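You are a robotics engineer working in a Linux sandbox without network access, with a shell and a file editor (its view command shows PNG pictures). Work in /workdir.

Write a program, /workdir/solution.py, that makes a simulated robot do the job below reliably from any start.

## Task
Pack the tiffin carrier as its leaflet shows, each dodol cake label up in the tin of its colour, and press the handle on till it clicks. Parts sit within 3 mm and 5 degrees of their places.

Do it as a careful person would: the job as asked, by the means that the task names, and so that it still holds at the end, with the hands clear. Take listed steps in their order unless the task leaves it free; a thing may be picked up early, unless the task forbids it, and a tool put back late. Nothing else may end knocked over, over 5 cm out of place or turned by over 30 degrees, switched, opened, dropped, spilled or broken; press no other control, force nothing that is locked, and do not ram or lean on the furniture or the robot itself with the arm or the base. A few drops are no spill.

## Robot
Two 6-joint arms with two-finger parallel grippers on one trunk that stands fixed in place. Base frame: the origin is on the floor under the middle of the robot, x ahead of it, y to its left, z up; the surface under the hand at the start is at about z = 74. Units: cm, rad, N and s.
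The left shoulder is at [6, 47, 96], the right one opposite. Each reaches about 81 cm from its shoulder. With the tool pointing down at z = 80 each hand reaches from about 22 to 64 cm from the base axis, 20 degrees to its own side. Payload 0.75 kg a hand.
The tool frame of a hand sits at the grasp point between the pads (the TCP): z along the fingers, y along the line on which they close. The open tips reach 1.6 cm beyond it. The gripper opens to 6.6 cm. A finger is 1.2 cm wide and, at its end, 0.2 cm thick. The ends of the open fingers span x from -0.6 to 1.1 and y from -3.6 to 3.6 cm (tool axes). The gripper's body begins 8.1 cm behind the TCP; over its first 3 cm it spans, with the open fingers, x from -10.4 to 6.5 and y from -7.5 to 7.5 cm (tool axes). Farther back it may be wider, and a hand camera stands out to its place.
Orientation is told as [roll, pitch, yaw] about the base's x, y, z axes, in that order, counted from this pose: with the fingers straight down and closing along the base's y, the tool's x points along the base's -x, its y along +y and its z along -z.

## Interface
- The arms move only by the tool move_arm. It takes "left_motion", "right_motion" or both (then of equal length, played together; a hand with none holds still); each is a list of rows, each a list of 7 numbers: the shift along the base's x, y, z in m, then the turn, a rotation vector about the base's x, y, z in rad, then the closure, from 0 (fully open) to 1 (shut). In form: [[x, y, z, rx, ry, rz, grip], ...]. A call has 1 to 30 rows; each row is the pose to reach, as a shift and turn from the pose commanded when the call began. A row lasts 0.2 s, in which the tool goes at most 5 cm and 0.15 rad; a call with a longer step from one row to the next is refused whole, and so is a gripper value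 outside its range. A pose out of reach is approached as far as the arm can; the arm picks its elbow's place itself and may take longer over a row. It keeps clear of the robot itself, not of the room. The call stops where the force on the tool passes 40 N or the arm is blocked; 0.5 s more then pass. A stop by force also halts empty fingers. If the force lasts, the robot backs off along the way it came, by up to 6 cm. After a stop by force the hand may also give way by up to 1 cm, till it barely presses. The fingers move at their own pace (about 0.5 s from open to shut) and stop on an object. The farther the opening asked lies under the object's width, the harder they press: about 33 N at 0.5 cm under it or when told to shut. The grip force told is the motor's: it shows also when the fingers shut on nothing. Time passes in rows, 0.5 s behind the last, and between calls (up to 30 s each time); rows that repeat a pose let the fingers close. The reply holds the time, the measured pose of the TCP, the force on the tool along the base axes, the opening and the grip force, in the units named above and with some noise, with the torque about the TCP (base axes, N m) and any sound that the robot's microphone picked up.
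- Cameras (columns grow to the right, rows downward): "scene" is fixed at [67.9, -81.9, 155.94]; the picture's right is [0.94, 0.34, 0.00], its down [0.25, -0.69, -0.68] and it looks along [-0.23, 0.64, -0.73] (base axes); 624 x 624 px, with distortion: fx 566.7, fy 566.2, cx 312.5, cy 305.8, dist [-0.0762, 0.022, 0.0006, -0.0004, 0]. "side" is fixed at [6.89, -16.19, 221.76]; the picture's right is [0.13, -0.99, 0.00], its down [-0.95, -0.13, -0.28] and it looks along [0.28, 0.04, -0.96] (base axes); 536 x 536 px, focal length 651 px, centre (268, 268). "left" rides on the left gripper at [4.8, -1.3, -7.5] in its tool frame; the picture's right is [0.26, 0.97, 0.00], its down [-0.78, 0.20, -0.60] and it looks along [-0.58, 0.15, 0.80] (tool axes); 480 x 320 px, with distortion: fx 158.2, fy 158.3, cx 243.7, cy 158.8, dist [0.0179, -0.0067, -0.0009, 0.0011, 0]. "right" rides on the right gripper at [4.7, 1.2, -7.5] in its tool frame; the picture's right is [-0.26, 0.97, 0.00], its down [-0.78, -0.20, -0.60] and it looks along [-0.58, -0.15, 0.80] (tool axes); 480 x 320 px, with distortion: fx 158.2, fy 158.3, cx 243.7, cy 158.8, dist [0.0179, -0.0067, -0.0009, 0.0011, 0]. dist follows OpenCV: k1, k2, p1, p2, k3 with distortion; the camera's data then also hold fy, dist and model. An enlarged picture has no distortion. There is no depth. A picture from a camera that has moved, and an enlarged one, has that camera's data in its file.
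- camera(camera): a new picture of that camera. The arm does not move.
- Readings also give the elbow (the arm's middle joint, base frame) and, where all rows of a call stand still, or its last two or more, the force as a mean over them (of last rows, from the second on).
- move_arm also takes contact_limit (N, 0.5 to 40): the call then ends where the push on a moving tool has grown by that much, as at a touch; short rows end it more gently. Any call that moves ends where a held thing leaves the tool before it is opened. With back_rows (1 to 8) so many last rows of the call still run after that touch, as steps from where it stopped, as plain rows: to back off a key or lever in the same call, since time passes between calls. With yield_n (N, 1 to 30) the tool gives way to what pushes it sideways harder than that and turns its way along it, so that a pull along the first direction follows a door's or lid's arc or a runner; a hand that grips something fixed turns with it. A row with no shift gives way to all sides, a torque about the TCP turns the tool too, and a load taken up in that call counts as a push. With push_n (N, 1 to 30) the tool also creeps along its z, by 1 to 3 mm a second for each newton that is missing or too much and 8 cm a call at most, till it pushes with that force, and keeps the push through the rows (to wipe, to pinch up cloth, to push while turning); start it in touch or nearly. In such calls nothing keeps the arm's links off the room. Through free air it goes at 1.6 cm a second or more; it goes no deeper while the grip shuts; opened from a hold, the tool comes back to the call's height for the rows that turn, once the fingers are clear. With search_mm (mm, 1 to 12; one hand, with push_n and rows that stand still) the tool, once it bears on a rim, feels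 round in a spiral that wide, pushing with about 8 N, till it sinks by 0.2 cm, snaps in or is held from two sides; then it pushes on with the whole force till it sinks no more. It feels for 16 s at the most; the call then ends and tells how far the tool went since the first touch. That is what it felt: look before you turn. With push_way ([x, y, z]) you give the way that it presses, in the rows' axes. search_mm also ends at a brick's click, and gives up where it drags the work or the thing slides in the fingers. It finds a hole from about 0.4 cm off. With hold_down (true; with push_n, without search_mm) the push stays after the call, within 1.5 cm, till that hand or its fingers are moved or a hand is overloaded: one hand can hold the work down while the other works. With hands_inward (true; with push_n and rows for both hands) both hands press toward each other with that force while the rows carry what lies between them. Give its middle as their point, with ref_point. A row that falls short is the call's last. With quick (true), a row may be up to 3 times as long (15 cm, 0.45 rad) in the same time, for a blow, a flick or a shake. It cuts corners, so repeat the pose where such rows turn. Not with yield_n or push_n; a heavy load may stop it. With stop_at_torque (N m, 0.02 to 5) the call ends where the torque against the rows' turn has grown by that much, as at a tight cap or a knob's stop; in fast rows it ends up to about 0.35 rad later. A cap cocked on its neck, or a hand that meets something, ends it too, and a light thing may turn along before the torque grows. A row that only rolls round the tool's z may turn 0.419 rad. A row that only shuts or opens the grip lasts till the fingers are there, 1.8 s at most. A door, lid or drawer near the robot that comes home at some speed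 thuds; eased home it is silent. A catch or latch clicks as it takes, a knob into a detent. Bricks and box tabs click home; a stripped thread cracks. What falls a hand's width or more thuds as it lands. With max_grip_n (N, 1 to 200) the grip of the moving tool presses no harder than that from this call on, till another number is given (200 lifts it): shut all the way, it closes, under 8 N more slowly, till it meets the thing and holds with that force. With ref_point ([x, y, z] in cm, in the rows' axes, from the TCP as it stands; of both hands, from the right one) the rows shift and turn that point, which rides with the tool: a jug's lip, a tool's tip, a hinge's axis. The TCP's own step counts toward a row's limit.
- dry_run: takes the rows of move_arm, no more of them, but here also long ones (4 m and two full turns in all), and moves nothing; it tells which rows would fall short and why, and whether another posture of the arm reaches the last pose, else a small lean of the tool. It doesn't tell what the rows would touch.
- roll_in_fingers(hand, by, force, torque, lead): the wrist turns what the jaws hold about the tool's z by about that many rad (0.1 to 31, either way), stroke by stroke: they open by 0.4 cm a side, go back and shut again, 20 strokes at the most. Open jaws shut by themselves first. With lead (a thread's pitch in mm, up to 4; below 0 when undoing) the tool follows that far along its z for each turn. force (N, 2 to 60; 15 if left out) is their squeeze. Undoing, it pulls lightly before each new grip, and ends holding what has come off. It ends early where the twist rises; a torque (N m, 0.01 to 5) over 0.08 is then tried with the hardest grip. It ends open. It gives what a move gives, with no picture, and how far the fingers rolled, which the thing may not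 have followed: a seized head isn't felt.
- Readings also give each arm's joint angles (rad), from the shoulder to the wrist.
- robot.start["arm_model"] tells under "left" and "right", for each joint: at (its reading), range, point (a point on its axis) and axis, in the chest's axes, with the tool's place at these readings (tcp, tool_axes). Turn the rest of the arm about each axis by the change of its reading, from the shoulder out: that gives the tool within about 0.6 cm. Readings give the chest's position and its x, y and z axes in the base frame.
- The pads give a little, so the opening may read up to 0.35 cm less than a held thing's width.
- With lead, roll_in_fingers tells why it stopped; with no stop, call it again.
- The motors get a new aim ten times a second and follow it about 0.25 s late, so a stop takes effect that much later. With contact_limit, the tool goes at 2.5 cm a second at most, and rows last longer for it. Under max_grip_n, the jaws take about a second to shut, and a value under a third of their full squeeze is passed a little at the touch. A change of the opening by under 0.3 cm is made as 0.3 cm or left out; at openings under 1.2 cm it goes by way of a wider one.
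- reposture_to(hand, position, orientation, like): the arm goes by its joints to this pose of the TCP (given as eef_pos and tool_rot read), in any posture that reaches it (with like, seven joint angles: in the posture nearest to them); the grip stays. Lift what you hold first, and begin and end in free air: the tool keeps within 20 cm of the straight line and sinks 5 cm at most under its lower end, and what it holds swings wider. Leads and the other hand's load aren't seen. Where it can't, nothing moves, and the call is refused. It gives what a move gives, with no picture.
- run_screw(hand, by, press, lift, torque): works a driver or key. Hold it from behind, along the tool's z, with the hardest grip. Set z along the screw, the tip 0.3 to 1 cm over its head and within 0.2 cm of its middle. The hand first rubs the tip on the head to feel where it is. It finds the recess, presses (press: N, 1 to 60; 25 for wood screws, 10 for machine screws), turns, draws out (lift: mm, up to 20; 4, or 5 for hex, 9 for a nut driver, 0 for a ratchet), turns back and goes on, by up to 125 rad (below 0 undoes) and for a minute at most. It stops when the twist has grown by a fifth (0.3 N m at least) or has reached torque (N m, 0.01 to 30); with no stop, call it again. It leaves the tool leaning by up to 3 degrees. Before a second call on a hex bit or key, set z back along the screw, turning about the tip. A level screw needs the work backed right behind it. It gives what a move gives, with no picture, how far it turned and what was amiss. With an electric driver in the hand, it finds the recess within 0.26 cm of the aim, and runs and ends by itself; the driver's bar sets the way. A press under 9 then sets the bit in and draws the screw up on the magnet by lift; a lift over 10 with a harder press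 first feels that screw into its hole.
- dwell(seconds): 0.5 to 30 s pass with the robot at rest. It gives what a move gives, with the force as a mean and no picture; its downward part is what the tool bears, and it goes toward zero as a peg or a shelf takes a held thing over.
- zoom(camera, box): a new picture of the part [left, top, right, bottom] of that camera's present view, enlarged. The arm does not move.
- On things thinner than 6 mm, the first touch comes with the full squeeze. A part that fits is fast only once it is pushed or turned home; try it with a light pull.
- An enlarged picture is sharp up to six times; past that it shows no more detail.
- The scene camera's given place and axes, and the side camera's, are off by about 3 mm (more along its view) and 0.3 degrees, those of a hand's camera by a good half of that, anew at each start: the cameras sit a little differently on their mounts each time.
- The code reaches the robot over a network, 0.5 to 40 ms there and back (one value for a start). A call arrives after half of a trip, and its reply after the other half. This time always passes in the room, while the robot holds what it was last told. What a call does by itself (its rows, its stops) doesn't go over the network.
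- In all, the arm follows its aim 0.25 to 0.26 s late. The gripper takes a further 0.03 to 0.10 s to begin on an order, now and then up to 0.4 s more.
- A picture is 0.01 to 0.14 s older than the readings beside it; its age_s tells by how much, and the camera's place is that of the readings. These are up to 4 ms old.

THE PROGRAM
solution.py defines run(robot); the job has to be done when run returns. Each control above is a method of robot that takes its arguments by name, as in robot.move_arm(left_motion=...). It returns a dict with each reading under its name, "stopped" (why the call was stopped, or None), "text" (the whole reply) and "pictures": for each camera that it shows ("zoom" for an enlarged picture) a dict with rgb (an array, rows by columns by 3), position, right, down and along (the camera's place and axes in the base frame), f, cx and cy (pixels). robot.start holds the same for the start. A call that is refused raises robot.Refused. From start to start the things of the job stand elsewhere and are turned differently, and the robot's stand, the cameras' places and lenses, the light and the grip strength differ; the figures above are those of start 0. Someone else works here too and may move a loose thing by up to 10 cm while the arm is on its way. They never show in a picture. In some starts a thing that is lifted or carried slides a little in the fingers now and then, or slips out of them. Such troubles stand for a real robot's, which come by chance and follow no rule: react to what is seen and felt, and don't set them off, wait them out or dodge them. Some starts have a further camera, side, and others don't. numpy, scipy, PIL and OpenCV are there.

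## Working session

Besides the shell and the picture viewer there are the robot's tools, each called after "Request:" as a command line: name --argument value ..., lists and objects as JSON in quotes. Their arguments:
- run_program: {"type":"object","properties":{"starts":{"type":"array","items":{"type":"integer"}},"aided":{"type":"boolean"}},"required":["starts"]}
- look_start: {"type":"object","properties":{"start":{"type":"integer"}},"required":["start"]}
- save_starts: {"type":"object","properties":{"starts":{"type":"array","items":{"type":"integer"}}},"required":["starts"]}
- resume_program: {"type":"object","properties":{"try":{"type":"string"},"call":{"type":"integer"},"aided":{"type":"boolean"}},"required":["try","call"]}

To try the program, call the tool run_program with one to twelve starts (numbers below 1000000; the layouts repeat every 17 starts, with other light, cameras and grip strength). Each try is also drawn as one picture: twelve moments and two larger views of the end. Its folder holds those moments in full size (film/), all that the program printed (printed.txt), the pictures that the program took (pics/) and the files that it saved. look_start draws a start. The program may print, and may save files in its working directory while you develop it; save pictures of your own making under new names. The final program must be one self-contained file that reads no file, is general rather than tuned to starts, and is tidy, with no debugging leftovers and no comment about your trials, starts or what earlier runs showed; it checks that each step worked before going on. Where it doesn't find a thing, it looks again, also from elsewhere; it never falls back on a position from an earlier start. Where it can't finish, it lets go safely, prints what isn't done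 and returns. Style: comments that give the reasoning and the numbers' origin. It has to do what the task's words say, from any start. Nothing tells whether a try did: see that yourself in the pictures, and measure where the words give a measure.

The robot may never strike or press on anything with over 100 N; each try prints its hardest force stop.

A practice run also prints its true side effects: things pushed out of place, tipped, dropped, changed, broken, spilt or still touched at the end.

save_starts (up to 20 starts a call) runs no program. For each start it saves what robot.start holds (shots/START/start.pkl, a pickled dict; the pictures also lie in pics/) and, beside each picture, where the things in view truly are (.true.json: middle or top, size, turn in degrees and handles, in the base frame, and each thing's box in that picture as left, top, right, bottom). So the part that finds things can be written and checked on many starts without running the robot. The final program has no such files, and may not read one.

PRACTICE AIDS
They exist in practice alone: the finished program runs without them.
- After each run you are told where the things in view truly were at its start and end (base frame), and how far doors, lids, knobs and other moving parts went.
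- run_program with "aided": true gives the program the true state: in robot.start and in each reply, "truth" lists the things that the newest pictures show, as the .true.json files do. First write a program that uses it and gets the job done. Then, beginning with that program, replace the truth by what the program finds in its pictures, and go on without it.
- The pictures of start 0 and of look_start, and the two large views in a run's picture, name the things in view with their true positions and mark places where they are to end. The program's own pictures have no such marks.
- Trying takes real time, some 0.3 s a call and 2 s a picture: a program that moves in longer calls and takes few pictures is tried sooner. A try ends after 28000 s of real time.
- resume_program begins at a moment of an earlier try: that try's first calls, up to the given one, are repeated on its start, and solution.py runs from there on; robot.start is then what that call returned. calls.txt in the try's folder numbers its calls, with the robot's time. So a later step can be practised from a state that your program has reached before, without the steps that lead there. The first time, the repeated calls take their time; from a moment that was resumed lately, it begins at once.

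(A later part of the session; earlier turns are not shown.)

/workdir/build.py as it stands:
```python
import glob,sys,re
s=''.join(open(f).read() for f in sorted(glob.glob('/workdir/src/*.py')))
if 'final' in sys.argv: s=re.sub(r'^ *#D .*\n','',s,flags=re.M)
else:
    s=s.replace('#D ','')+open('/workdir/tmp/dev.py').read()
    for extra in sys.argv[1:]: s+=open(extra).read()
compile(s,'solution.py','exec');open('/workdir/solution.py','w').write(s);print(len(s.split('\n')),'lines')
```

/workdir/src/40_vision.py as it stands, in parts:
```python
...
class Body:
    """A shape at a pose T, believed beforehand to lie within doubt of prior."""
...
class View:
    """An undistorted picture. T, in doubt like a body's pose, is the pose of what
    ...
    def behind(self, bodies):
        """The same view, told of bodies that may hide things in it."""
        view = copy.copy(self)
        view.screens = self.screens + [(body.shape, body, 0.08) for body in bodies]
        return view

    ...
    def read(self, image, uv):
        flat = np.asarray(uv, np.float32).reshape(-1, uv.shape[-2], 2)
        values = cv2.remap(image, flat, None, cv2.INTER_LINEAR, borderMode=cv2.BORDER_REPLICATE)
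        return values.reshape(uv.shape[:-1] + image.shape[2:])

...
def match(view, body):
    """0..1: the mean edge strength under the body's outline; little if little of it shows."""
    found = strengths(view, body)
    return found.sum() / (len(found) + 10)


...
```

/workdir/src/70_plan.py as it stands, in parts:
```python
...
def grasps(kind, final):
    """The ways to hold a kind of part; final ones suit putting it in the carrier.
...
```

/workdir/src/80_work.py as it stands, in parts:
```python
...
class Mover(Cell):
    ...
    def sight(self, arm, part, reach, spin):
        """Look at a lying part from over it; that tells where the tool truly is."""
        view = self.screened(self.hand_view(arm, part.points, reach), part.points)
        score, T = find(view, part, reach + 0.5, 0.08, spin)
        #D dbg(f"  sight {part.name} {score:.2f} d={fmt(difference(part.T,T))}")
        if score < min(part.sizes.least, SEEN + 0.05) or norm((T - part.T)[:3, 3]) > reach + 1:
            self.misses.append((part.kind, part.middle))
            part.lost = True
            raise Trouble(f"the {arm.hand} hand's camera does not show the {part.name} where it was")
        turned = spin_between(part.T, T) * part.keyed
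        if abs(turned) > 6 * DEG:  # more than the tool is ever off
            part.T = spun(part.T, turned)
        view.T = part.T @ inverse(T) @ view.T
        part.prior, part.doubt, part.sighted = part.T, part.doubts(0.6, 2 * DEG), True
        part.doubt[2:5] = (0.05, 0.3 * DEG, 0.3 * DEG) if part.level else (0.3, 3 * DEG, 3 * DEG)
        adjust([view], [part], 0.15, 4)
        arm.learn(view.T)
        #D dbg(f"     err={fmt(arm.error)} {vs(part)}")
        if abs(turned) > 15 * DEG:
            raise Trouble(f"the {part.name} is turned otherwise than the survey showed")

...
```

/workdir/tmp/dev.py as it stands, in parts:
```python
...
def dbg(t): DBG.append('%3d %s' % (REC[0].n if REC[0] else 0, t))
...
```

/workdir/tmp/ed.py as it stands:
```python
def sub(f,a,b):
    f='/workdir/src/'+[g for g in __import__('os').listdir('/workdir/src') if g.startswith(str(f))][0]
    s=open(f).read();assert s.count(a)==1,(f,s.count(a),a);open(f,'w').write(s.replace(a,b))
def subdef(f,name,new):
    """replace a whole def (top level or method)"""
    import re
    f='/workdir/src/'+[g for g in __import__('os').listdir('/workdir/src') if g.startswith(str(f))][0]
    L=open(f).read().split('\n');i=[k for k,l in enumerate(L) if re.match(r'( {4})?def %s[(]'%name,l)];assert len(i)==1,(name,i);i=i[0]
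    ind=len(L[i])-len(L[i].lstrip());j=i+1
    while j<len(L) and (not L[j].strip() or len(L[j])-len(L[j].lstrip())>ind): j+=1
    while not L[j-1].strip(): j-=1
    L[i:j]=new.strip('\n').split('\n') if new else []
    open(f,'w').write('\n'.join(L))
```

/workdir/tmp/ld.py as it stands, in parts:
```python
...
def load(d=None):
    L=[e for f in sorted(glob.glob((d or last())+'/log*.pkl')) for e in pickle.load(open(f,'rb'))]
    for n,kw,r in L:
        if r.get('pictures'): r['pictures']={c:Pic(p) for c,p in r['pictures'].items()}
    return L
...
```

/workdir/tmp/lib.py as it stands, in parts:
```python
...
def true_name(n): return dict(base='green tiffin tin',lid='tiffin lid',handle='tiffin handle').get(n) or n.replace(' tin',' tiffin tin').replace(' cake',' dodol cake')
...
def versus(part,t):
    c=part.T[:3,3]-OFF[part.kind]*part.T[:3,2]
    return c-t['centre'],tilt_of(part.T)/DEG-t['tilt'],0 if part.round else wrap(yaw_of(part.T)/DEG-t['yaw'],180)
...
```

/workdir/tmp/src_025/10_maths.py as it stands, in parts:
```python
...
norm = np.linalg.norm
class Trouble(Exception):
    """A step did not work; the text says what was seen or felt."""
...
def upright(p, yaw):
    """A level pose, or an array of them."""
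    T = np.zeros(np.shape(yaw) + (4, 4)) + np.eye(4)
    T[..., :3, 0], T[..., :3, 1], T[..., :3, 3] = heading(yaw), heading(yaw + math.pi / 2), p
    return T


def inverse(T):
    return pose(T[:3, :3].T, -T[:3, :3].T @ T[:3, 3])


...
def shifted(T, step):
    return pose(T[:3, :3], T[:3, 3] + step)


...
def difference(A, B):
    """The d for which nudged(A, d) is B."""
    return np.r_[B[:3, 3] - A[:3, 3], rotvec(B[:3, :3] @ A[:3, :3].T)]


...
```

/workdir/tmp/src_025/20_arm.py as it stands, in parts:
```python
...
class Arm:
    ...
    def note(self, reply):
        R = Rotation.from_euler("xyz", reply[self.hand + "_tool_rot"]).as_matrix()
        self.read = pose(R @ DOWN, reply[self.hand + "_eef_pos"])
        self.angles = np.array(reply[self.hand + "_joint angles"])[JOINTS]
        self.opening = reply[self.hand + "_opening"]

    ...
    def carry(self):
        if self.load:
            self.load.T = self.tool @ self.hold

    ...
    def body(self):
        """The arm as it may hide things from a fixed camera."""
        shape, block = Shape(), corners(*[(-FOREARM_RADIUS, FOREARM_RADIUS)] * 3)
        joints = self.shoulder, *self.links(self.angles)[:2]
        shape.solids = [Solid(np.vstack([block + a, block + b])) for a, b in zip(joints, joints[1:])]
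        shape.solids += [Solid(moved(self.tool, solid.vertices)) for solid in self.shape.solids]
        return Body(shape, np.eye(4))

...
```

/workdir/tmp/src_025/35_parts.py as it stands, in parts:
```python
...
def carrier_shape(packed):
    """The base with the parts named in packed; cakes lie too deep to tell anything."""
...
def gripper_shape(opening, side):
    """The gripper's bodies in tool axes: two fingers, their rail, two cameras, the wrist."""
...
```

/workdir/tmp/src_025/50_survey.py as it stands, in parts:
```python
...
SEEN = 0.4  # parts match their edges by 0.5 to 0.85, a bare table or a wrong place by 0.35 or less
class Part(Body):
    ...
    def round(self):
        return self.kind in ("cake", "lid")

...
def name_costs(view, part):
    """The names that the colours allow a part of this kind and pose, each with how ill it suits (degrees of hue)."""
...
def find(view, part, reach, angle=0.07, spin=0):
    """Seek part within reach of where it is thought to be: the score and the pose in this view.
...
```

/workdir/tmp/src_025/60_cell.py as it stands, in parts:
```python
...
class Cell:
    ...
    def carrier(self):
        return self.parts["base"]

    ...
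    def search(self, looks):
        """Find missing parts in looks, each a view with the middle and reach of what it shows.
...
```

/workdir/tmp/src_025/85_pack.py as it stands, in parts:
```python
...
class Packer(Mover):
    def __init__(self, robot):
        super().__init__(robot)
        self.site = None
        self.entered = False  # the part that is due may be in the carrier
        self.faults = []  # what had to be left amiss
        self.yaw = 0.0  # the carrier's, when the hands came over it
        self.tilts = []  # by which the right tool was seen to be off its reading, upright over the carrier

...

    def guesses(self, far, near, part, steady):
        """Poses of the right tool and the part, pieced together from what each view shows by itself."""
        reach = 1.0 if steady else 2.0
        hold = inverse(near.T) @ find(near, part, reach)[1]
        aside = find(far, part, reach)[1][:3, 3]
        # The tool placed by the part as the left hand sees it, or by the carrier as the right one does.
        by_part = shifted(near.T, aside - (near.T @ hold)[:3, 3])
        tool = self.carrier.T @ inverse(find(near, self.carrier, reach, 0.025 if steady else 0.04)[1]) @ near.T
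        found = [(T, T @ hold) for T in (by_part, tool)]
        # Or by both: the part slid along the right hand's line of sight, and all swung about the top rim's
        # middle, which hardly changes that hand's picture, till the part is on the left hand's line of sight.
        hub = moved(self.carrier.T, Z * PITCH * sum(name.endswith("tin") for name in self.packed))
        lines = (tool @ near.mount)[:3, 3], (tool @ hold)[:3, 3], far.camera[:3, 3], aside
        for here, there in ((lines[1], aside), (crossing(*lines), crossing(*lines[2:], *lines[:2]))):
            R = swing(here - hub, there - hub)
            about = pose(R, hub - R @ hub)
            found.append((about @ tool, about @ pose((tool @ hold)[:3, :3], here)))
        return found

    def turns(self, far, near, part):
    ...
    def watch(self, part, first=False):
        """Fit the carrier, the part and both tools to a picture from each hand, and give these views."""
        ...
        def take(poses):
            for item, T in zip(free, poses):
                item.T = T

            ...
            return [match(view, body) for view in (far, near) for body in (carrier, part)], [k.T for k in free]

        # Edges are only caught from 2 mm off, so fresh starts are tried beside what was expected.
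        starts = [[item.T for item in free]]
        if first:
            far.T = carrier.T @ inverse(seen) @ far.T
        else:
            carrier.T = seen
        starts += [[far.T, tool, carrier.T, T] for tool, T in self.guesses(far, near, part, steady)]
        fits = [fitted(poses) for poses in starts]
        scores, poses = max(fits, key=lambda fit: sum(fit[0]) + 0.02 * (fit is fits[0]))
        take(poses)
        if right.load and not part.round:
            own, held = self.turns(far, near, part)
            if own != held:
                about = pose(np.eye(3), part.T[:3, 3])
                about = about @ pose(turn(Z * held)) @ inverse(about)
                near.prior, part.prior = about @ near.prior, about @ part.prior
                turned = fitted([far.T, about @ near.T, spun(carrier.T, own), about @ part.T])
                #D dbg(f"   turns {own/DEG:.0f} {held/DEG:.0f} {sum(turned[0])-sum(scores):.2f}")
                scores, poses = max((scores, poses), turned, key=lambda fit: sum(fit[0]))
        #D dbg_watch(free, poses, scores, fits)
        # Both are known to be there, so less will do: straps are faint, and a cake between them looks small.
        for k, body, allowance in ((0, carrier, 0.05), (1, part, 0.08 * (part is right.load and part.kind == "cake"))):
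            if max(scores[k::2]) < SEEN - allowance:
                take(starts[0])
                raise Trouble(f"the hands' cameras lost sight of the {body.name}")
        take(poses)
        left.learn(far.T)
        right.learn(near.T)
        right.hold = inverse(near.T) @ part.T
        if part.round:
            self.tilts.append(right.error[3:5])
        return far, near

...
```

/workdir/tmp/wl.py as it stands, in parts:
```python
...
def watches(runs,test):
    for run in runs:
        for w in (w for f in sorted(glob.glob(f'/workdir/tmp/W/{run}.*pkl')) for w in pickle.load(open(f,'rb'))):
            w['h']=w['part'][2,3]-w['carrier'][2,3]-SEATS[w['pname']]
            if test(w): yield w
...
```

View /workdir/tmp/m1.png

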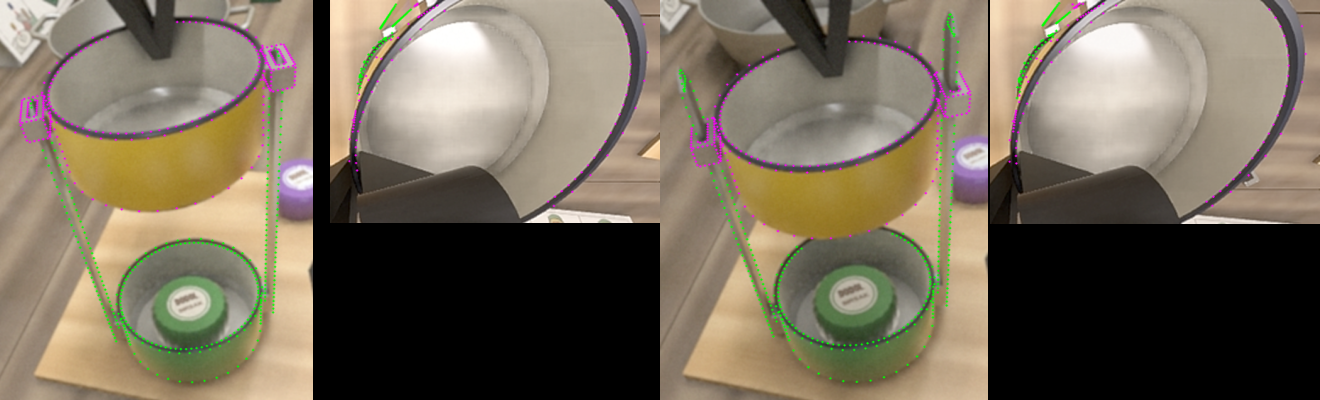

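```bash
cd /workdir; cat > tmp/sc.py <<'E'
import glob,re,sys,numpy as np,collections
A=collections.defaultdict(list)
for f in sum((glob.glob(f'/workdir/runs/{r}_*/dbg.txt') for r in sys.argv[1:]),[]):
    kind=None;held=False
    for l in open(f):
        m=re.search(r'MOVE (?:\w+ )?(cake|tin|lid|handle|base)',l)
        if m: kind=m[1]
        if ' opening ' in l: held=True
        if ' down ' in l: held=False
        m=re.search(r'watch \[ *(\d+) +(\d+) +(\d+) +(\d+)\].*rel\[(\S+) (\S+)',l)
        if m and held: A[kind].append((int(m[2]),int(m[4]),np.hypot(float(m[5]),float(m[6])),f.split('/')[-2].replace('start','')+':'+l.split()[0]))
for k,v in sorted(A.items()):
    if k=='cake': print(k,len(v),'worst',[(a,b,round(c,2),d) for a,b,c,d in sorted(v,key=lambda x:-x[2])[:4]]);continue
    w=[x for x in v if not x[3].startswith('027_7013')]
    print(k,len(v),'far',[(a,float(round(c,2))) for a,b,c,d in sorted(w)[:9]],'near',[(b,float(round(c,2))) for a,b,c,d in sorted(w,key=lambda x:x[1])[:7]],'worst',[(a,b,float(round(c,2)),d) for a,b,c,d in sorted(w,key=lambda x:-x[2])[:3]])
E
python tmp/sc.py 019 020 027 | sed 's/np.float64//g'
cat > tmp/t2.py <<'E'
# from each logged (bad) state of 7013, does the next watch recover?
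exec(open('/workdir/tmp/lib.py').read())
exec(open('/workdir/tmp/wl.py').read().split('\n',1)[1])
if os.environ.get('PATCH'): exec(open(os.environ['PATCH']).read())
class RB:
    start=pickle.load(open('/workdir/tmp/W/start_027_start7013','rb'));q=[]
    def zoom(s,**kw): return dict(pictures=dict(zoom=s.q.pop(0)))
c=Packer(RB());a=c.right;prev=None
for w in watches(['027_start7013'],lambda w:w['pname']=='yellow tin' and 270<w['call']<312):
    for arm in c.arms: arm.note(w['reply'])
    if prev:
        c.packed=w['packed'];p=Part(w['pname'],w['part']);b=Part('base',prev['carrier']);b.shape=carrier_shape(c.packed);c.parts={'base':b,p.name:p}
        a.error,a.hold,c.left.error=st;a.load=p;a.carry();RB.q=list(w['pics'])
        c.taken=min(grasps('tin',True),key=lambda g:norm(g.held@H0-np.eye(4))),None
        try:
            f,n=c.watch(p);e=versus(p,w['t'])[0]-versus(b,w['u'])[0];print(w['call'],'%.2f[%d %d]'%(norm(e[:2]),100*match(f,p),100*match(n,p)),end='; ')
        except Trouble: print(w['call'],'LOST',end='; ')
    else: H0=inverse(w['tool'])@w['part']
    prev=w;st=difference(a.read,w['tool']),inverse(w['tool'])@w['part'],difference(c.left.read,w['far']@inverse(c.left.mount))
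print()
E
cat > tmp/pb.py <<'E'
_g=Packer.guesses
def guesses(s,far,near,part,steady):
    out=_g(s,far,near,part,steady)
    if s.right.load:
        M=os.environ.get('M');held=s.taken[0].held
        T=find(far,part,1.0)[1]
        if M=='a': out.append((T@held,T))
        if M=='b':
            tool=shifted(near.T,T[:3,3]-(near.T@inverse(held))[:3,3]);out.append((tool,tool@inverse(held)))
        if M=='c': out.append((near.T,T))
    return out
Packer.guesses=guesses
E
python tmp/t2.py; for m in a b c; do M=$m PATCH=tmp/pb.py python tmp/t2.py; done
```

```text
cake 723 worst [(48, 65, (0.38), '020_6003:421'), (21, 51, (0.35), '020_6001:518'), (38, 55, (0.31), '020_5030:459'), (38, 54, (0.31), '020_5030:471')]
handle 119 far [(27, 0.32), (34, 0.41), (35, 0.47), (37, 0.44), (37, 0.4), (38, 0.05), (38, 0.09), (38, 0.33), (40, 0.34)] near [(43, 0.44), (45, 0.52), (47, 0.21), (47, 0.16), (47, 0.19), (47, 0.25), (48, 0.19)] worst [(52, 56, 1.13, '019_106:687'), (46, 45, 0.52, '019_5010:707'), (35, 51, 0.47, '019_5006:650')]
lid 110 far [(53, 0.19), (54, 0.11), (55, 0.15), (56, 0.1), (57, 0.08), (59, 0.09), (60, 0.09), (60, 0.17), (61, 0.03)] near [(65, 0.04), (65, 0.05), (66, 0.04), (66, 0.08), (67, 0.13), (67, 0.08), (67, 0.06)] worst [(71, 76, 0.33, '020_5030:719'), (70, 75, 0.28, '020_5030:722'), (67, 73, 0.28, '020_6008:727')]
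tin 628 far [(21, 0.13), (26, 0.06), (32, 0.23), (32, 0.25), (33, 0.21), (35, 0.09), (36, 0.11), (36, 0.14), (37, 0.1)] near [(55, 0.08), (55, 0.07), (56, 0.02), (56, 0.03), (56, 0.06), (57, 0.1), (57, 0.05)] worst [(47, 63, 0.41, '020_106:350'), (45, 64, 0.33, '020_106:344'), (47, 64, 0.33, '020_106:347')]
277 0.08[58 66]; 280 0.11[56 65]; 283 0.04[54 48]; 287 0.09[55 49]; 290 0.79[22 68]; 293 0.74[23 70]; 296 1.15[16 71]; 299 0.36[28 70]; 303 0.98[18 67]; 307 1.09[18 66]; 311 1.41[17 66]; 
277 0.08[58 66]; 280 0.08[56 50]; 283 0.04[54 46]; 287 0.09[55 49]; 290 0.79[22 68]; 293 0.74[23 70]; 296 0.07[52 47]; 299 0.36[28 70]; 303 0.98[18 67]; 307 1.09[18 66]; 311 1.41[17 66]; 
277 0.08[58 66]; 280 0.11[56 65]; 283 0.03[54 33]; 287 0.09[55 49]; 290 0.79[22 68]; 293 0.74[23 70]; 296 1.15[16 71]; 299 0.36[28 70]; 303 0.98[18 67]; 307 1.09[18 66]; 311 1.41[17 66]; 
277 0.08[58 66]; 280 0.11[56 65]; 283 0.04[54 48]; 287 0.09[55 49]; 290 0.79[22 68]; 293 0.74[23 70]; 296 1.15[16 71]; 299 0.36[28 70]; 303 0.98[18 67]; 307 1.09[18 66]; 311 1.41[17 66]; 
```

```bash
cd /workdir; cat > tmp/t3.py <<'E'
# gap between what the far view alone can match and what the logged joint fit matches
exec(open('/workdir/tmp/lib.py').read())
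run=sys.argv[1];L=load('/workdir/runs/'+run);k=-1;Zs=[];packed=();out=[];op=0
for n,kw,r in L:
    if n!='tag': k+=1
    if n=='zoom': Zs.append(r['pictures']['zoom'])
    if n=='move_arm': op=r['right_opening']
    if n=='tag' and 'packed' in kw: packed=kw['packed']
    if n=='tag' and kw['name']=='watch' and true_name(kw['pname']) in kw['truth']:
        c=Part('base',kw['carrier']);c.shape=carrier_shape(packed);p=Part(kw['pname'],kw['part'])
        v=View(Zs[-2]);v.T=kw['far'];v=v.behind([c,p]);v.screens.append((gripper_shape(round(op,1),-1),Body(None,kw['tool']),.2))
        j=match(v,p);s=find(v,p,1.0)[0]
        e=versus(p,kw['truth'][true_name(p.name)])[0]-versus(c,kw['truth']['green tiffin tin'])[0]
        out.append((p.kind,s-j,j,norm(e[:2]),run+':%d'%k))
pickle.dump(out,open(f'/workdir/tmp/G_{run}.pkl','wb'))
E
export OMP_NUM_THREADS=1 OPENBLAS_NUM_THREADS=1; ls runs | grep '^020\|^027\|^019' | grep -v 6007 | timeout 570 xargs -P2 -I{} python tmp/t3.py {}; python - <<'E'
import glob,pickle
A=sum((pickle.load(open(f,'rb')) for f in glob.glob('/workdir/tmp/G_*.pkl')),[])
for k in('tin','lid','handle','cake'):
    v=sorted((a for a in A if a[0]==k and not(a[4].startswith('027_start7013') and 282<int(a[4].split(':')[1])<417)),key=lambda a:-a[1]);print(k,len(v),['%.2f/%.2f e%.2f %s'%(*a[1:4],a[4].replace('_start','_')) for a in v[:6]])
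print(['%.2f'%a[1] for a in A if a[4].startswith('027_start7013') and 276<int(a[4].split(':')[1])<417])
E
```

```text
tin 682 ['0.28/0.26 e0.06 020_6001:458', '0.11/0.35 e0.30 027_7013:749', '0.11/0.18 e0.13 020_6011:248', '0.11/0.36 e0.24 027_7013:745', '0.08/0.43 e0.07 027_7013:742', '0.07/0.31 e0.14 020_6015:180']
lid 135 ['0.09/0.53 e0.19 027_7008:549', '0.04/0.62 e0.07 020_6003:608', '0.03/0.60 e0.09 027_7013:859', '0.03/0.54 e0.15 020_6001:565', '0.02/0.77 e0.04 019_5001:647', '0.02/0.75 e0.12 019_5001:643']
handle 151 ['0.23/0.27 e0.32 027_7002:797', '0.16/0.25 e0.33 020_6008:878', '0.15/0.25 e0.41 027_7008:598', '0.11/0.27 e0.48 019_5006:650', '0.10/0.30 e0.15 020_6003:679', '0.10/0.28 e0.63 020_6008:810']
cake 837 ['0.24/0.20 e0.12 027_7002:724', '0.12/0.26 e0.06 019_5014:550', '0.11/0.22 e0.14 027_7010:358', '0.10/0.16 e0.11 019_103:682', '0.10/0.23 e0.07 020_6001:504', '0.10/0.28 e0.07 020_6008:680']
['0.00', '-0.00', '0.39', '0.36', '0.31', '0.39', '0.23', '0.26', '0.26', '0.37', '0.32', '0.18', '0.10', '0.11', '0.13', '0.08', '0.27', '0.30', '0.24', '0.24', '0.12', '0.08', '0.00', '-0.00']
```

```bash
cd /workdir; cat > tmp/e1.py <<'E'
from ed import *
sub(85,'''    def guesses(self, far, near, part, steady):
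        """Poses of the right tool and the part, pieced together from what each view shows by itself."""
        reach = 1.0 if steady else 2.0
        hold = inverse(near.T) @ find(near, part, reach)[1]
        aside = find(far, part, reach)[1][:3, 3]
''','''    def guesses(self, far, near, part, steady):
        """Poses of the right tool and the part, pieced together from what each view shows by itself;
        and the part's score in the far view alone."""
        reach = 1.0 if steady else 2.0
        hold = inverse(near.T) @ find(near, part, reach)[1]
        score, aside = find(far, part, reach)
        aside = aside[:3, 3]
''')
sub(85,'''(tool @ hold)[:3, :3], here)))
        return found
''','''(tool @ hold)[:3, :3], here)))
        return found, score
''')
sub(85,'''        starts += [[far.T, tool, carrier.T, T] for tool, T in self.guesses(far, near, part, steady)]
''','''        guesses, alone = self.guesses(far, near, part, steady)
        starts += [[far.T, tool, carrier.T, T] for tool, T in guesses]
''')
sub(85,'''                raise Trouble(f"the hands' cameras lost sight of the {body.name}")
''','''                raise Trouble(f"the hands' cameras lost sight of the {body.name}")
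        # A good fit of both views costs the far one up to 0.1 of its score; one that has let go of it seldom finds back.
        self.disputes = self.disputes + 1 if steady and scores[1] < alone - 0.18 else 0
        if self.disputes > 1:
            take(starts[0])
            raise Trouble(f"the hands' cameras disagree about the {part.name}")
'''.replace("A good fit of both views costs the far one up to 0.1 of its score; one that has let go of it seldom finds back.","Fitting both views costs the far one up to 0.1 of its score; a fit that has let go of it seldom finds back."))
sub(85,'''        self.tilts = []  # by''','''        self.disputes = 0  # how many looks in a row the hands' cameras have disagreed
        self.tilts = []  # by''')
sub(80,'''        if score < min(part.sizes.least, SEEN + 0.05) or norm((T - part.T)[:3, 3]) > reach + 1:
''','''        least = min(part.sizes.least, SEEN + 0.05)
        if part.kind == "cake" and part.name in name_costs(view, Part(part.name, T)):
            least -= 0.1  # seen at a slant, its label may fade in the glare; its colours still speak for it
        if score < least or norm((T - part.T)[:3, 3]) > reach + 1:
''')
E
cd tmp; python e1.py; cd ..; python tmp/t2.py; cat > tmp/t1.py <<'E'
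exec(open('/workdir/tmp/lib.py').read())
L=[e for e in load('/workdir/runs/027_start7002') if e[0]!='tag']
for k in (260,262,277):
    v=View(L[k][2]['pictures']['zoom']);p=Part('yellow cake',upright(np.array([57.7,-.8,76.6]),0));v=v.behind([p]);s,T=find(v,p,3.5,.08);print(k,round(s,2),name_costs(v,Part(p.name,T)))
    for d in ([7,0,0],[0,7,0],[-6,0,0]):
        q=Part(p.name,shifted(T,d));s,U=find(v,q,1.5,.08);print('   off',round(s,2),name_costs(v,Part(p.name,U)),end='')
    print()
E
python tmp/t1.py
```

```text
277 0.08[58 66]; 280 0.11[56 65]; 283 0.04[54 48]; 287 0.09[55 49]; 290 0.79[22 68]; 293 LOST; 296 LOST; 299 0.36[28 70]; 303 0.98[18 67]; 307 LOST; 311 LOST; 
260 0.43 {'yellow cake': 0.0, 'red cake': 36.0}
   off 0.35 {}   off 0.12 {}   off 0.14 {}
262 0.4 {'yellow cake': 0.0, 'red cake': 36.0}
   off 0.2 {'yellow cake': np.float64(0.0), 'red cake': np.float64(1.2654186419569722)}   off 0.11 {'yellow cake': 0.0, 'red cake': 17.182423695162427}   off 0.17 {}
277 0.39 {'green cake': 28.687209313847447, 'yellow cake': 0.0, 'red cake': 35.99999999999997}
   off 0.26 {'green cake': 28.241156979910592, 'yellow cake': 0.0, 'red cake': 35.99999999999997}   off 0.26 {}   off 0.15 {}
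```

```bash
cd /workdir; python build.py final; python tmp/tidy.py | grep -v "^?"; python build.py; rm -rf tmp/src_028; cp -r src tmp/src_028; rm -f tmp/G_*.pkl
```

```text
2442 lines
unused run
2528 lines
```

Request:
run_program --starts '[20014,31010,42006,53002,64015,75011,86007,97003]' --aided true

```text
start 20014: the program ran to its end; ended at 1343 s after 834 calls; force stops 1, the hardest at 48 N; side effects: none; picture: runs/028_start20014/film.png
truly, at the start (base frame, cm): green tiffin tin middle [45.5, -2.3, 83.9], turned -103.0 degrees; green dodol cake middle [32.5, -51.9, 75.3], turned 149.0 degrees; yellow tiffin tin middle [47.2, 37.1, 77.0], turned 142.0 degrees; yellow dodol cake middle [57.3, -5.7, 75.3], turned -174.0 degrees; red tiffin tin middle [32.3, 31.9, 77.0], turned -90.0 degrees; red dodol cake middle [36.4, -23.2, 76.1], turned 24.0 degrees; purple tiffin tin middle [38.1, 15.5, 77.0], turned 58.0 degrees; purple dodol cake middle [45.4, -28.1, 76.1], turned 17.0 degrees; tiffin lid middle [40.3, -38.1, 76.2], turned -99.0 degrees; tiffin handle middle [56.0, -36.5, 75.7], turned -80.0 degrees; tiffin tin board middle [41.5, 26.4, 74.4], turned -90.0 degrees; tiffin cake board middle [41.5, -33.7, 74.4], turned -99.0 degrees; tiffin leaflet middle [75.4, -2.5, 87.3], turned -101.0 degrees
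truly, at the end (base frame, cm): green tiffin tin middle [49.6, -23.1, 84.7], turned -148.0 degrees; green dodol cake middle [49.7, -23.1, 76.5], turned 159.0 degrees; yellow tiffin tin middle [49.6, -23.2, 81.0], turned -148.0 degrees; yellow dodol cake middle [49.7, -23.2, 80.5], turned -31.0 degrees; red tiffin tin middle [49.7, -23.2, 85.0], turned -148.0 degrees; purple tiffin tin middle [49.6, -23.2, 89.0], turned 32.0 degrees; purple dodol cake middle [49.6, -23.1, 88.5], turned 14.0 degrees; tiffin lid middle [49.6, -23.2, 92.0], turned -100.0 degrees; tiffin handle middle [49.6, -23.1, 95.9], turned -148.0 degrees; tiffin tin board middle [41.5, 26.4, 74.4], turned -90.0 degrees
Setback: the right arm stopped in row 5 (right hand): the force on the tool passed its limit at 48 N (the readings are from after the stop); the commanded pose is now the measured one.
Packed the green cake.
Packed the yellow tin.
Packed the yellow cake.
Packed the red tin.
Packed the red cake.
Packed the purple tin.
Packed the purple cake.
Packed the lid.
Packed the handle.

start 31010: the program ran to its end; ended at 1308 s after 770 calls; force stops 0; side effects: none; picture: runs/028_start31010/film.png
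truly, at the start (base frame, cm): green tiffin tin middle [55.6, -7.6, 83.9], turned -77.0 degrees; green dodol cake middle [39.0, -52.8, 75.8], turned 112.0 degrees; yellow tiffin tin middle [56.5, 32.1, 77.0], turned -90.0 degrees; yellow dodol cake middle [54.2, -19.3, 75.3], turned -12.0 degrees; red tiffin tin middle [40.8, 28.9, 77.0], turned 87.0 degrees; red dodol cake middle [62.8, -35.9, 76.1], turned 15.0 degrees; purple tiffin tin middle [40.6, 2.3, 76.2], turned -11.0 degrees; purple dodol cake middle [40.1, -40.8, 76.1], turned 96.0 degrees; tiffin lid middle [52.1, -52.1, 76.0], turned -167.0 degrees; tiffin handle middle [42.4, -15.6, 75.0], turned -87.0 degrees; tiffin cake board middle [50.6, -38.0, 74.4], turned -86.0 degrees; tiffin tin board middle [53.1, 24.0, 74.4], turned -90.0 degrees
truly, at the end (base frame, cm): green tiffin tin middle [54.3, -34.3, 84.7], turned -166.0 degrees; green dodol cake middle [54.2, -34.3, 76.5], turned 29.0 degrees; yellow tiffin tin middle [54.3, -34.3, 81.0], turned 14.0 degrees; yellow dodol cake middle [54.3, -34.4, 80.5], turned -3.0 degrees; red tiffin tin middle [54.2, -34.3, 85.0], turned -166.0 degrees; red dodol cake middle [54.2, -34.1, 84.5], turned -16.0 degrees; purple tiffin tin middle [54.2, -34.3, 89.0], turned 13.0 degrees; tiffin lid middle [54.3, -34.3, 92.0], turned -155.0 degrees; tiffin handle middle [54.3, -34.3, 95.9], turned -167.0 degrees
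Packed the green cake.
Setback: the right hand's camera does not show the purple tin where it was.
Setback: the right arm stopped in row 5 (right hand): the held thing left the tool; the commanded pose is now the measured one.
Packed the yellow tin.
Setback: the right arm stopped in row 5 (right hand): the held thing left the tool; the commanded pose is now the measured one.
Packed the yellow cake.
Packed the red tin.
Packed the red cake.
Packed the purple tin.
Packed the purple cake.
Packed the lid.
Packed the handle.

start 42006: the program ran to its end; ended at 1048 s after 696 calls; force stops 0; side effects: none; picture: runs/028_start42006/film.png
truly, at the start (base frame, cm): green tiffin tin middle [49.8, -7.9, 83.9], turned -104.0 degrees; green dodol cake middle [33.5, -48.3, 76.1], turned 51.0 degrees; yellow tiffin tin middle [72.1, 29.0, 76.2], turned -158.0 degrees; yellow dodol cake middle [32.6, -17.9, 75.3], turned 146.0 degrees; red tiffin tin middle [35.1, 33.8, 77.0], turned 178.0 degrees; red dodol cake middle [35.7, -33.4, 76.1], turned -38.0 degrees; purple tiffin tin middle [44.3, 8.0, 76.9], turned -168.0 degrees; purple dodol cake middle [54.4, -22.2, 75.8], turned -134.0 degrees; tiffin lid middle [46.8, -40.9, 76.2], turned -90.0 degrees; tiffin handle middle [63.1, -34.8, 75.7], turned -153.0 degrees; tiffin tin board middle [45.0, 22.1, 74.4], turned -82.0 degrees; tiffin cake board middle [47.3, -36.4, 74.4], turned -90.0 degrees
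truly, at the end (base frame, cm): green tiffin tin middle [47.3, -18.0, 83.9], turned -142.0 degrees; green dodol cake middle [47.3, -18.1, 75.7], turned 50.0 degrees; yellow tiffin tin middle [47.3, -18.0, 80.2], turned 39.0 degrees; yellow dodol cake middle [47.2, -18.0, 79.7], turned 105.0 degrees; red tiffin tin middle [47.2, -18.0, 84.2], turned 38.0 degrees; red dodol cake middle [47.2, -17.9, 83.7], turned -60.0 degrees; purple tiffin tin middle [47.2, -17.9, 88.2], turned -142.0 degrees; purple dodol cake middle [47.2, -17.9, 87.7], turned -73.0 degrees; tiffin lid middle [47.1, -18.0, 91.2], turned -74.0 degrees; tiffin handle middle [47.3, -18.0, 95.1], turned -141.0 degrees
Packed the green cake.
Packed the yellow tin.
Packed the yellow cake.
Packed the red tin.
Packed the red cake.
Packed the purple tin.
Packed the purple cake.
Packed the lid.
Packed the handle.

start 53002: the program ran to its end; ended at 1032 s after 622 calls; force stops 0; side effects: none; picture: runs/028_start53002/film.png
truly, at the start (base frame, cm): green tiffin tin middle [48.9, 3.6, 83.9], turned -96.0 degrees; green dodol cake middle [72.8, -24.6, 75.3], turned 87.0 degrees; yellow tiffin tin middle [60.8, 37.9, 77.0], turned -34.0 degrees; yellow dodol cake middle [50.1, -16.7, 76.1], turned -43.0 degrees; red tiffin tin middle [40.7, 40.2, 77.0], turned -86.0 degrees; red dodol cake middle [38.0, -25.7, 76.1], turned -95.0 degrees; purple tiffin tin middle [39.1, 19.4, 77.0], turned -153.0 degrees; purple dodol cake middle [32.8, -4.6, 75.3], turned 126.0 degrees; tiffin lid middle [40.8, -41.1, 76.0], turned 104.0 degrees; tiffin handle middle [63.1, -6.2, 75.0], turned 31.0 degrees; tiffin tin board middle [47.0, 30.7, 74.4], turned -96.0 degrees; stirrer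 pan middle [68.0, -56.5, 77.6], turned -90.0 degrees; tiffin cake board middle [45.9, -27.6, 74.4], turned -93.0 degrees
truly, at the end (base frame, cm): green tiffin tin middle [52.7, -31.2, 84.7], turned -148.0 degrees; green dodol cake middle [52.7, -31.2, 76.5], turned 101.0 degrees; yellow tiffin tin middle [52.6, -31.2, 81.0], turned -148.0 degrees; yellow dodol cake middle [52.7, -31.2, 80.5], turned -74.0 degrees; red tiffin tin middle [52.6, -31.1, 85.0], turned -148.0 degrees; red dodol cake middle [52.6, -31.1, 84.5], turned -119.0 degrees; purple tiffin tin middle [52.6, -31.1, 89.0], turned -148.0 degrees; purple dodol cake middle [52.7, -31.1, 88.5], turned 96.0 degrees; tiffin lid middle [52.6, -31.0, 92.0], turned 107.0 degrees; tiffin handle middle [52.7, -31.2, 95.9], turned 31.0 degrees
Packed the green cake.
Packed the yellow tin.
Packed the yellow cake.
Packed the red tin.
Packed the red cake.
Packed the purple tin.
Packed the purple cake.
Packed the lid.
Packed the handle.

start 64015: the program ran to its end; ended at 1196 s after 685 calls; force stops 0; side effects: none; picture: runs/028_start64015/film.png
truly, at the start (base frame, cm): green tiffin tin middle [52.4, 5.4, 83.9], turned -95.0 degrees; green dodol cake middle [32.7, -40.2, 75.9], turned 67.0 degrees; yellow tiffin tin middle [59.2, 40.4, 77.0], turned 67.0 degrees; yellow dodol cake middle [39.8, -4.2, 75.3], turned 95.0 degrees; red tiffin tin middle [39.4, 37.8, 77.0], turned -9.0 degrees; red dodol cake middle [48.3, -14.9, 76.1], turned 9.0 degrees; purple tiffin tin middle [34.5, 12.8, 76.7], turned 85.0 degrees; purple dodol cake middle [70.6, -28.6, 75.3], turned -40.0 degrees; tiffin lid middle [49.5, -34.6, 76.2], turned 127.0 degrees; tiffin handle middle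 [37.5, -19.4, 75.8], turned 6.0 degrees; tiffin tin board middle [45.1, 29.9, 74.4], turned -87.0 degrees; tiffin cake board middle [45.7, -26.1, 74.4], turned -88.0 degrees
truly, at the end (base frame, cm): green tiffin tin middle [52.6, -28.8, 84.7], turned -136.0 degrees; green dodol cake middle [52.6, -28.9, 76.5], turned -162.0 degrees; yellow tiffin tin middle [52.6, -28.8, 81.0], turned 45.0 degrees; yellow dodol cake middle [52.7, -28.9, 80.5], turned 60.0 degrees; red tiffin tin middle [52.7, -28.9, 85.0], turned 44.0 degrees; red dodol cake middle [52.7, -28.8, 84.5], turned -6.0 degrees; purple tiffin tin middle [52.8, -28.9, 89.0], turned -136.0 degrees; purple dodol cake middle [52.6, -28.9, 88.5], turned -21.0 degrees; tiffin lid middle [52.7, -28.9, 92.0], turned 100.0 degrees; tiffin handle middle [52.6, -28.8, 95.9], turned 44.0 degrees
Packed the green cake.
Packed the yellow tin.
Packed the yellow cake.
Packed the red tin.
Packed the red cake.
Packed the purple tin.
Packed the purple cake.
Packed the lid.
Packed the handle.

start 75011: the program ran to its end; ended at 1050 s after 637 calls; force stops 0; side effects: none; picture: runs/028_start75011/film.png
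truly, at the start (base frame, cm): green tiffin tin middle [44.5, -7.0, 83.9], turned -90.0 degrees; green dodol cake middle [48.6, -28.8, 76.1], turned -107.0 degrees; yellow tiffin tin middle [54.1, 33.5, 77.0], turned -16.0 degrees; yellow dodol cake middle [32.6, -35.5, 76.1], turned 131.0 degrees; red tiffin tin middle [35.0, 32.0, 77.0], turned -86.0 degrees; red dodol cake middle [57.6, -12.8, 75.3], turned -10.0 degrees; purple tiffin tin middle [33.1, 12.1, 77.0], turned -43.0 degrees; purple dodol cake middle [31.4, -14.3, 75.3], turned 148.0 degrees; tiffin lid middle [46.2, -45.4, 76.2], turned 74.0 degrees; tiffin handle middle [60.2, -43.8, 75.4], turned 110.0 degrees; tiffin tin board middle [42.8, 23.3, 74.4], turned -92.0 degrees
truly, at the end (base frame, cm): green tiffin tin middle [45.4, -16.4, 83.9], turned -155.0 degrees; green dodol cake middle [45.4, -16.4, 75.7], turned -150.0 degrees; yellow tiffin tin middle [45.4, -16.3, 80.2], turned 24.0 degrees; yellow dodol cake middle [45.4, -16.4, 79.7], turned 89.0 degrees; red tiffin tin middle [45.4, -16.3, 84.2], turned 25.0 degrees; red dodol cake middle [45.5, -16.3, 83.7], turned -91.0 degrees; purple tiffin tin middle [45.4, -16.3, 88.2], turned 25.0 degrees; purple dodol cake middle [45.3, -16.3, 87.7], turned 156.0 degrees; tiffin lid middle [45.5, -16.2, 91.2], turned 109.0 degrees; tiffin handle middle [45.4, -16.4, 95.1], turned -155.0 degrees; tiffin tin board middle [42.8, 23.3, 74.4], turned -92.0 degrees
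Packed the green cake.
Packed the yellow tin.
Packed the yellow cake.
Setback: the right hand's camera does not show the red tin where it was.
Packed the red tin.
Packed the red cake.
Packed the purple tin.
Packed the purple cake.
Packed the lid.
Packed the handle.

start 86007: the program ran to its end; ended at 1312 s after 777 calls; force stops 0; side effects: none; picture: runs/028_start86007/film.png
truly, at the start (base frame, cm): green tiffin tin middle [49.3, 0.7, 83.9], turned -79.0 degrees; green dodol cake middle [56.9, -27.5, 76.1], turned 55.0 degrees; yellow tiffin tin middle [59.4, 30.2, 77.0], turned -76.0 degrees; yellow dodol cake middle [31.6, -23.2, 75.9], turned -171.0 degrees; red tiffin tin middle [35.4, 34.3, 77.0], turned 90.0 degrees; red dodol cake middle [45.5, -18.6, 76.1], turned -105.0 degrees; purple tiffin tin middle [36.0, 12.5, 76.2], turned -99.0 degrees; purple dodol cake middle [34.8, -1.1, 75.3], turned -102.0 degrees; tiffin lid middle [45.2, -38.2, 76.2], turned -119.0 degrees; tiffin handle middle [58.8, -14.4, 75.7], turned -157.0 degrees; tiffin tin board middle [46.6, 33.5, 74.4], turned -90.0 degrees; tiffin cake board middle [47.1, -26.2, 74.4], turned -95.0 degrees
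truly, at the end (base frame, cm): green tiffin tin middle [53.7, -33.6, 84.7], turned 32.0 degrees; green dodol cake middle [53.8, -33.5, 76.5], turned 31.0 degrees; yellow tiffin tin middle [53.7, -33.6, 81.0], turned -149.0 degrees; yellow dodol cake middle [53.7, -33.6, 80.5], turned 146.0 degrees; red tiffin tin middle [53.7, -33.6, 85.0], turned 32.0 degrees; red dodol cake middle [53.7, -33.7, 84.5], turned -136.0 degrees; purple tiffin tin middle [53.7, -33.6, 89.0], turned -149.0 degrees; purple dodol cake middle [53.7, -33.6, 88.5], turned 27.0 degrees; tiffin lid middle [53.7, -33.6, 92.0], turned -121.0 degrees; tiffin handle middle [53.7, -33.6, 95.9], turned -149.0 degrees
Setback: the right arm stopped in row 9 (right hand): the held thing left the tool; the commanded pose is now the measured one.
Packed the green cake.
Packed the yellow tin.
Packed the yellow cake.
Packed the red tin.
Packed the red cake.
Packed the purple tin.
Setback: the right arm stopped in row 20 (right hand): the held thing left the tool; the commanded pose is now the measured one.
Packed the purple cake.
Packed the lid.
Packed the handle.

start 97003: the program ran to its end; ended at 1218 s after 731 calls; force stops 0; side effects: none; picture: runs/028_start97003/film.png
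truly, at the start (base frame, cm): green tiffin tin middle [44.5, -2.0, 83.9], turned -90.0 degrees; green dodol cake middle [28.6, -43.7, 76.1], turned -33.0 degrees; yellow tiffin tin middle [55.0, 35.6, 77.0], turned -178.0 degrees; yellow dodol cake middle [29.7, -7.7, 75.3], turned 176.0 degrees; red tiffin tin middle [37.4, 34.4, 77.0], turned -8.0 degrees; red dodol cake middle [44.1, -22.1, 76.1], turned -77.0 degrees; purple tiffin tin middle [53.9, 16.2, 77.0], turned -149.0 degrees; purple dodol cake middle [30.1, 2.1, 75.3], turned -23.0 degrees; tiffin lid middle [51.6, -37.4, 76.2], turned -166.0 degrees; tiffin handle middle [56.8, -10.4, 75.0], turned 127.0 degrees; tiffin tin board middle [44.1, 25.6, 74.4], turned -89.0 degrees; tiffin cake board middle [41.6, -32.0, 74.4], turned -90.0 degrees
truly, at the end (base frame, cm): green tiffin tin middle [50.0, -33.8, 84.7], turned -144.0 degrees; green dodol cake middle [50.2, -33.8, 76.5], turned -51.0 degrees; yellow tiffin tin middle [50.0, -33.8, 81.0], turned 35.0 degrees; yellow dodol cake middle [50.1, -33.8, 80.5], turned 114.0 degrees; red tiffin tin middle [50.0, -33.8, 85.0], turned 37.0 degrees; red dodol cake middle [50.0, -33.9, 84.5], turned 168.0 degrees; purple tiffin tin middle [49.9, -33.8, 89.0], turned -144.0 degrees; purple dodol cake middle [49.9, -33.8, 88.5], turned -61.0 degrees; tiffin lid middle [49.9, -33.7, 92.0], turned -168.0 degrees; tiffin handle middle [50.0, -33.8, 95.9], turned -144.0 degrees; tiffin tin board middle [44.1, 25.6, 74.4], turned -89.0 degrees; tiffin cake board middle [41.6, -32.0, 74.4], turned -90.0 degrees
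Packed the green cake.
Packed the yellow tin.
Packed the yellow cake.
Packed the red tin.
Setback: the right hand's camera does not show the red cake where it was.
Packed the red cake.
Setback: the left arm fell 2 cm short.
Setback: the left arm stopped in row 6 (left hand): the held thing left the tool; the commanded pose is now the measured one.
Packed the purple tin.
Packed the purple cake.
Setback: the left arm fell 2 cm short.
Packed the lid.
Packed the handle.
```

```bash
cd /workdir; ls; ls runs | tail -30; python tmp/s.py 028 | grep -v untracked | cut -c1-230 | head -150
```

```text
build.py
pics
runs
shots
solution.py
src
start0
tmp
020_start6012
020_start6014
020_start6015
022_start6003
023_start6003
024_start6003
025_start7000
025_start7001
025_start7002
025_start7003
025_start7004
025_start7005
025_start7006
025_start7007
027_start7002
027_start7008
027_start7009
027_start7010
027_start7011
027_start7012
027_start7013
027_start7014
028_start20014
028_start31010
028_start42006
028_start53002
028_start64015
028_start75011
028_start86007
028_start97003
20014 | yc/r 
  29 ## stopped in row 5 (right hand): the force on the tool passed its limit at 48 N (the readings are from aft
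  29 T right arm stopped in row 5 (right hand): the force on the tool passed its limit at 48 N (the readings are
   yc/r 
  69 survey: boards=1 missing=['yellow cake']
  96 look round: boards=2 missing=[]
   pc/r 
   lid/r 
   base/r 
   base/r 
   GC:6<1> 
   yt/l 
   YT:8<0> 
   YC 
  431 NOTE reseat [ 0.22 -0.05 0.01] true[0.1 -0.3 0.0 t0]
  :11<2> rt/l RT:6<0> RC:5<1> pt/l PT:6<0> PC 
  705 NOTE reseat [0.19 0.09 0.01] true[0.1 -0.2 0.0 t0]
  :7<1> LID:3<0> HANDLE p12 p16 p20 p25*:2<0> n=834
31010 | rc/r base/r pc/r gc/r GC:6<0> pt/r 
  172 T right hand's camera does not show the purple tin where it was
   pt/r 
  194 T right arm stopped in row 5 (right hand): the held thing left the tool; the commanded pose is now the mea
   yt/l yt/l YT:8<1> YC 
  325 T right arm stopped in row 5 (right hand): the held thing left the tool; the commanded pose is now the mea
   YC 
  384 NOTE reseat [0.1 0.03 0.01] true[0.1 -0.2 0.0 t0]
  :6<2> rt/l rt/l RT:6<1> RC 
  539 NOTE reseat [ 0.09 -0.04 0.01] true[0.0 0.1 0.0 t0]
  :5<1> PT:5<1> pc/r PC:4<1> LID:3<0> HANDLE p12 p16*:3<0> n=770
42006 | pc/r base/r GC 
  120 NOTE reseat [0.24 0.21 0. ] true[0.2 0.2 0.0 t0]
  :7<0> yt/l YT:8<1> YC:8<1> rt/l RT:6<1> RC:5<0> pt/l PT:6<0> PC:4<1> LID:5<1> HANDLE p12*:3<0> n=696
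53002 | gc/r base/r GC:6<1> yt/l YT:9<0> YC:7<1> rt/l RT:7<1> RC:5<1> pt/l PT:6<1> PC:4<0> LID:3<1> HANDLE p12 p16 p20*:2<0> n=622
64015 | lid/r pc/r base/r gc/r GC 
  158 NOTE reseat [0.19 0.26 0. ] true[0.0 -0.1 0.0 t0]
  :7<0> pt/l yt/l YT:8<0> YC:6<0> rt/l RT:7<0> RC:5<1> pt/l PT:6<0> PC:5<2> LID:3<0> HANDLE p12 p16 p20 p25*:2<0> n=685
75011 | rc/r base/r GC:7<0> yt/l YT:9<1> YC:6<0> rt/l RT 
  287 T right hand's camera does not show the red tin where it was
   RT:6<0> RC:5<2> pt/l PT:5<1> PC:5<1> LID:3<2> handle/r HANDLE p12 p16*:3<0> n=637
86007 | lid/r 
   gc/r base/r 
  75 T right arm stopped in row 9 (right hand): the held thing left the tool; the commanded pose is now the meas
   base/r GC 
  161 NOTE reseat [0.27 0.05 0.01] true[0.3 0.1 0.0 t0]
  :8<1> yt/l YT:15<1> YC:6<0> rt/l RT:6<0> RC:5<1> pt/r PT:6<1> PC 
  579 T right arm stopped in row 20 (right hand): the held thing left the tool; the commanded pose is now the me
   pc/r PC 
  659 NOTE reseat [ 0.31 -0.02 0.02] true[0.0 -0.5 0.0 t0]
  :6<1> LID:4<1> HANDLE p12 p16*:2<0> n=777
97003 | lid/r base/r GC 
  111 NOTE reseat [0.06 0.23 0.01] true[0.1 -0.1 0.0 t0]
  :6<1> yt/l YT:8<1> YC 
  252 NOTE reseat [0.12 0.07 0. ] true[0.0 0.0 0.0 t0]
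  :7<0> rt/l RT:6<0> RC 
  345 T right hand's camera does not show the red cake where it was
   rc/r RC:6<1> 
  430 T left arm fell 2 cm short
   pt/l 
  453 T left arm stopped in row 6 (left hand): the held thing left the tool; the commanded pose is now the measu
   pt/l PT:6<1> PC:4<1> 
  583 T left arm fell 2 cm short
   LID 
  641 NOTE reseat [ 0.06 -0.03 0. ] true[-0.1 0.1 -0.1 t0]
  :5<1> handle/r HANDLE p12 p16 p20*:3<0> n=731
```

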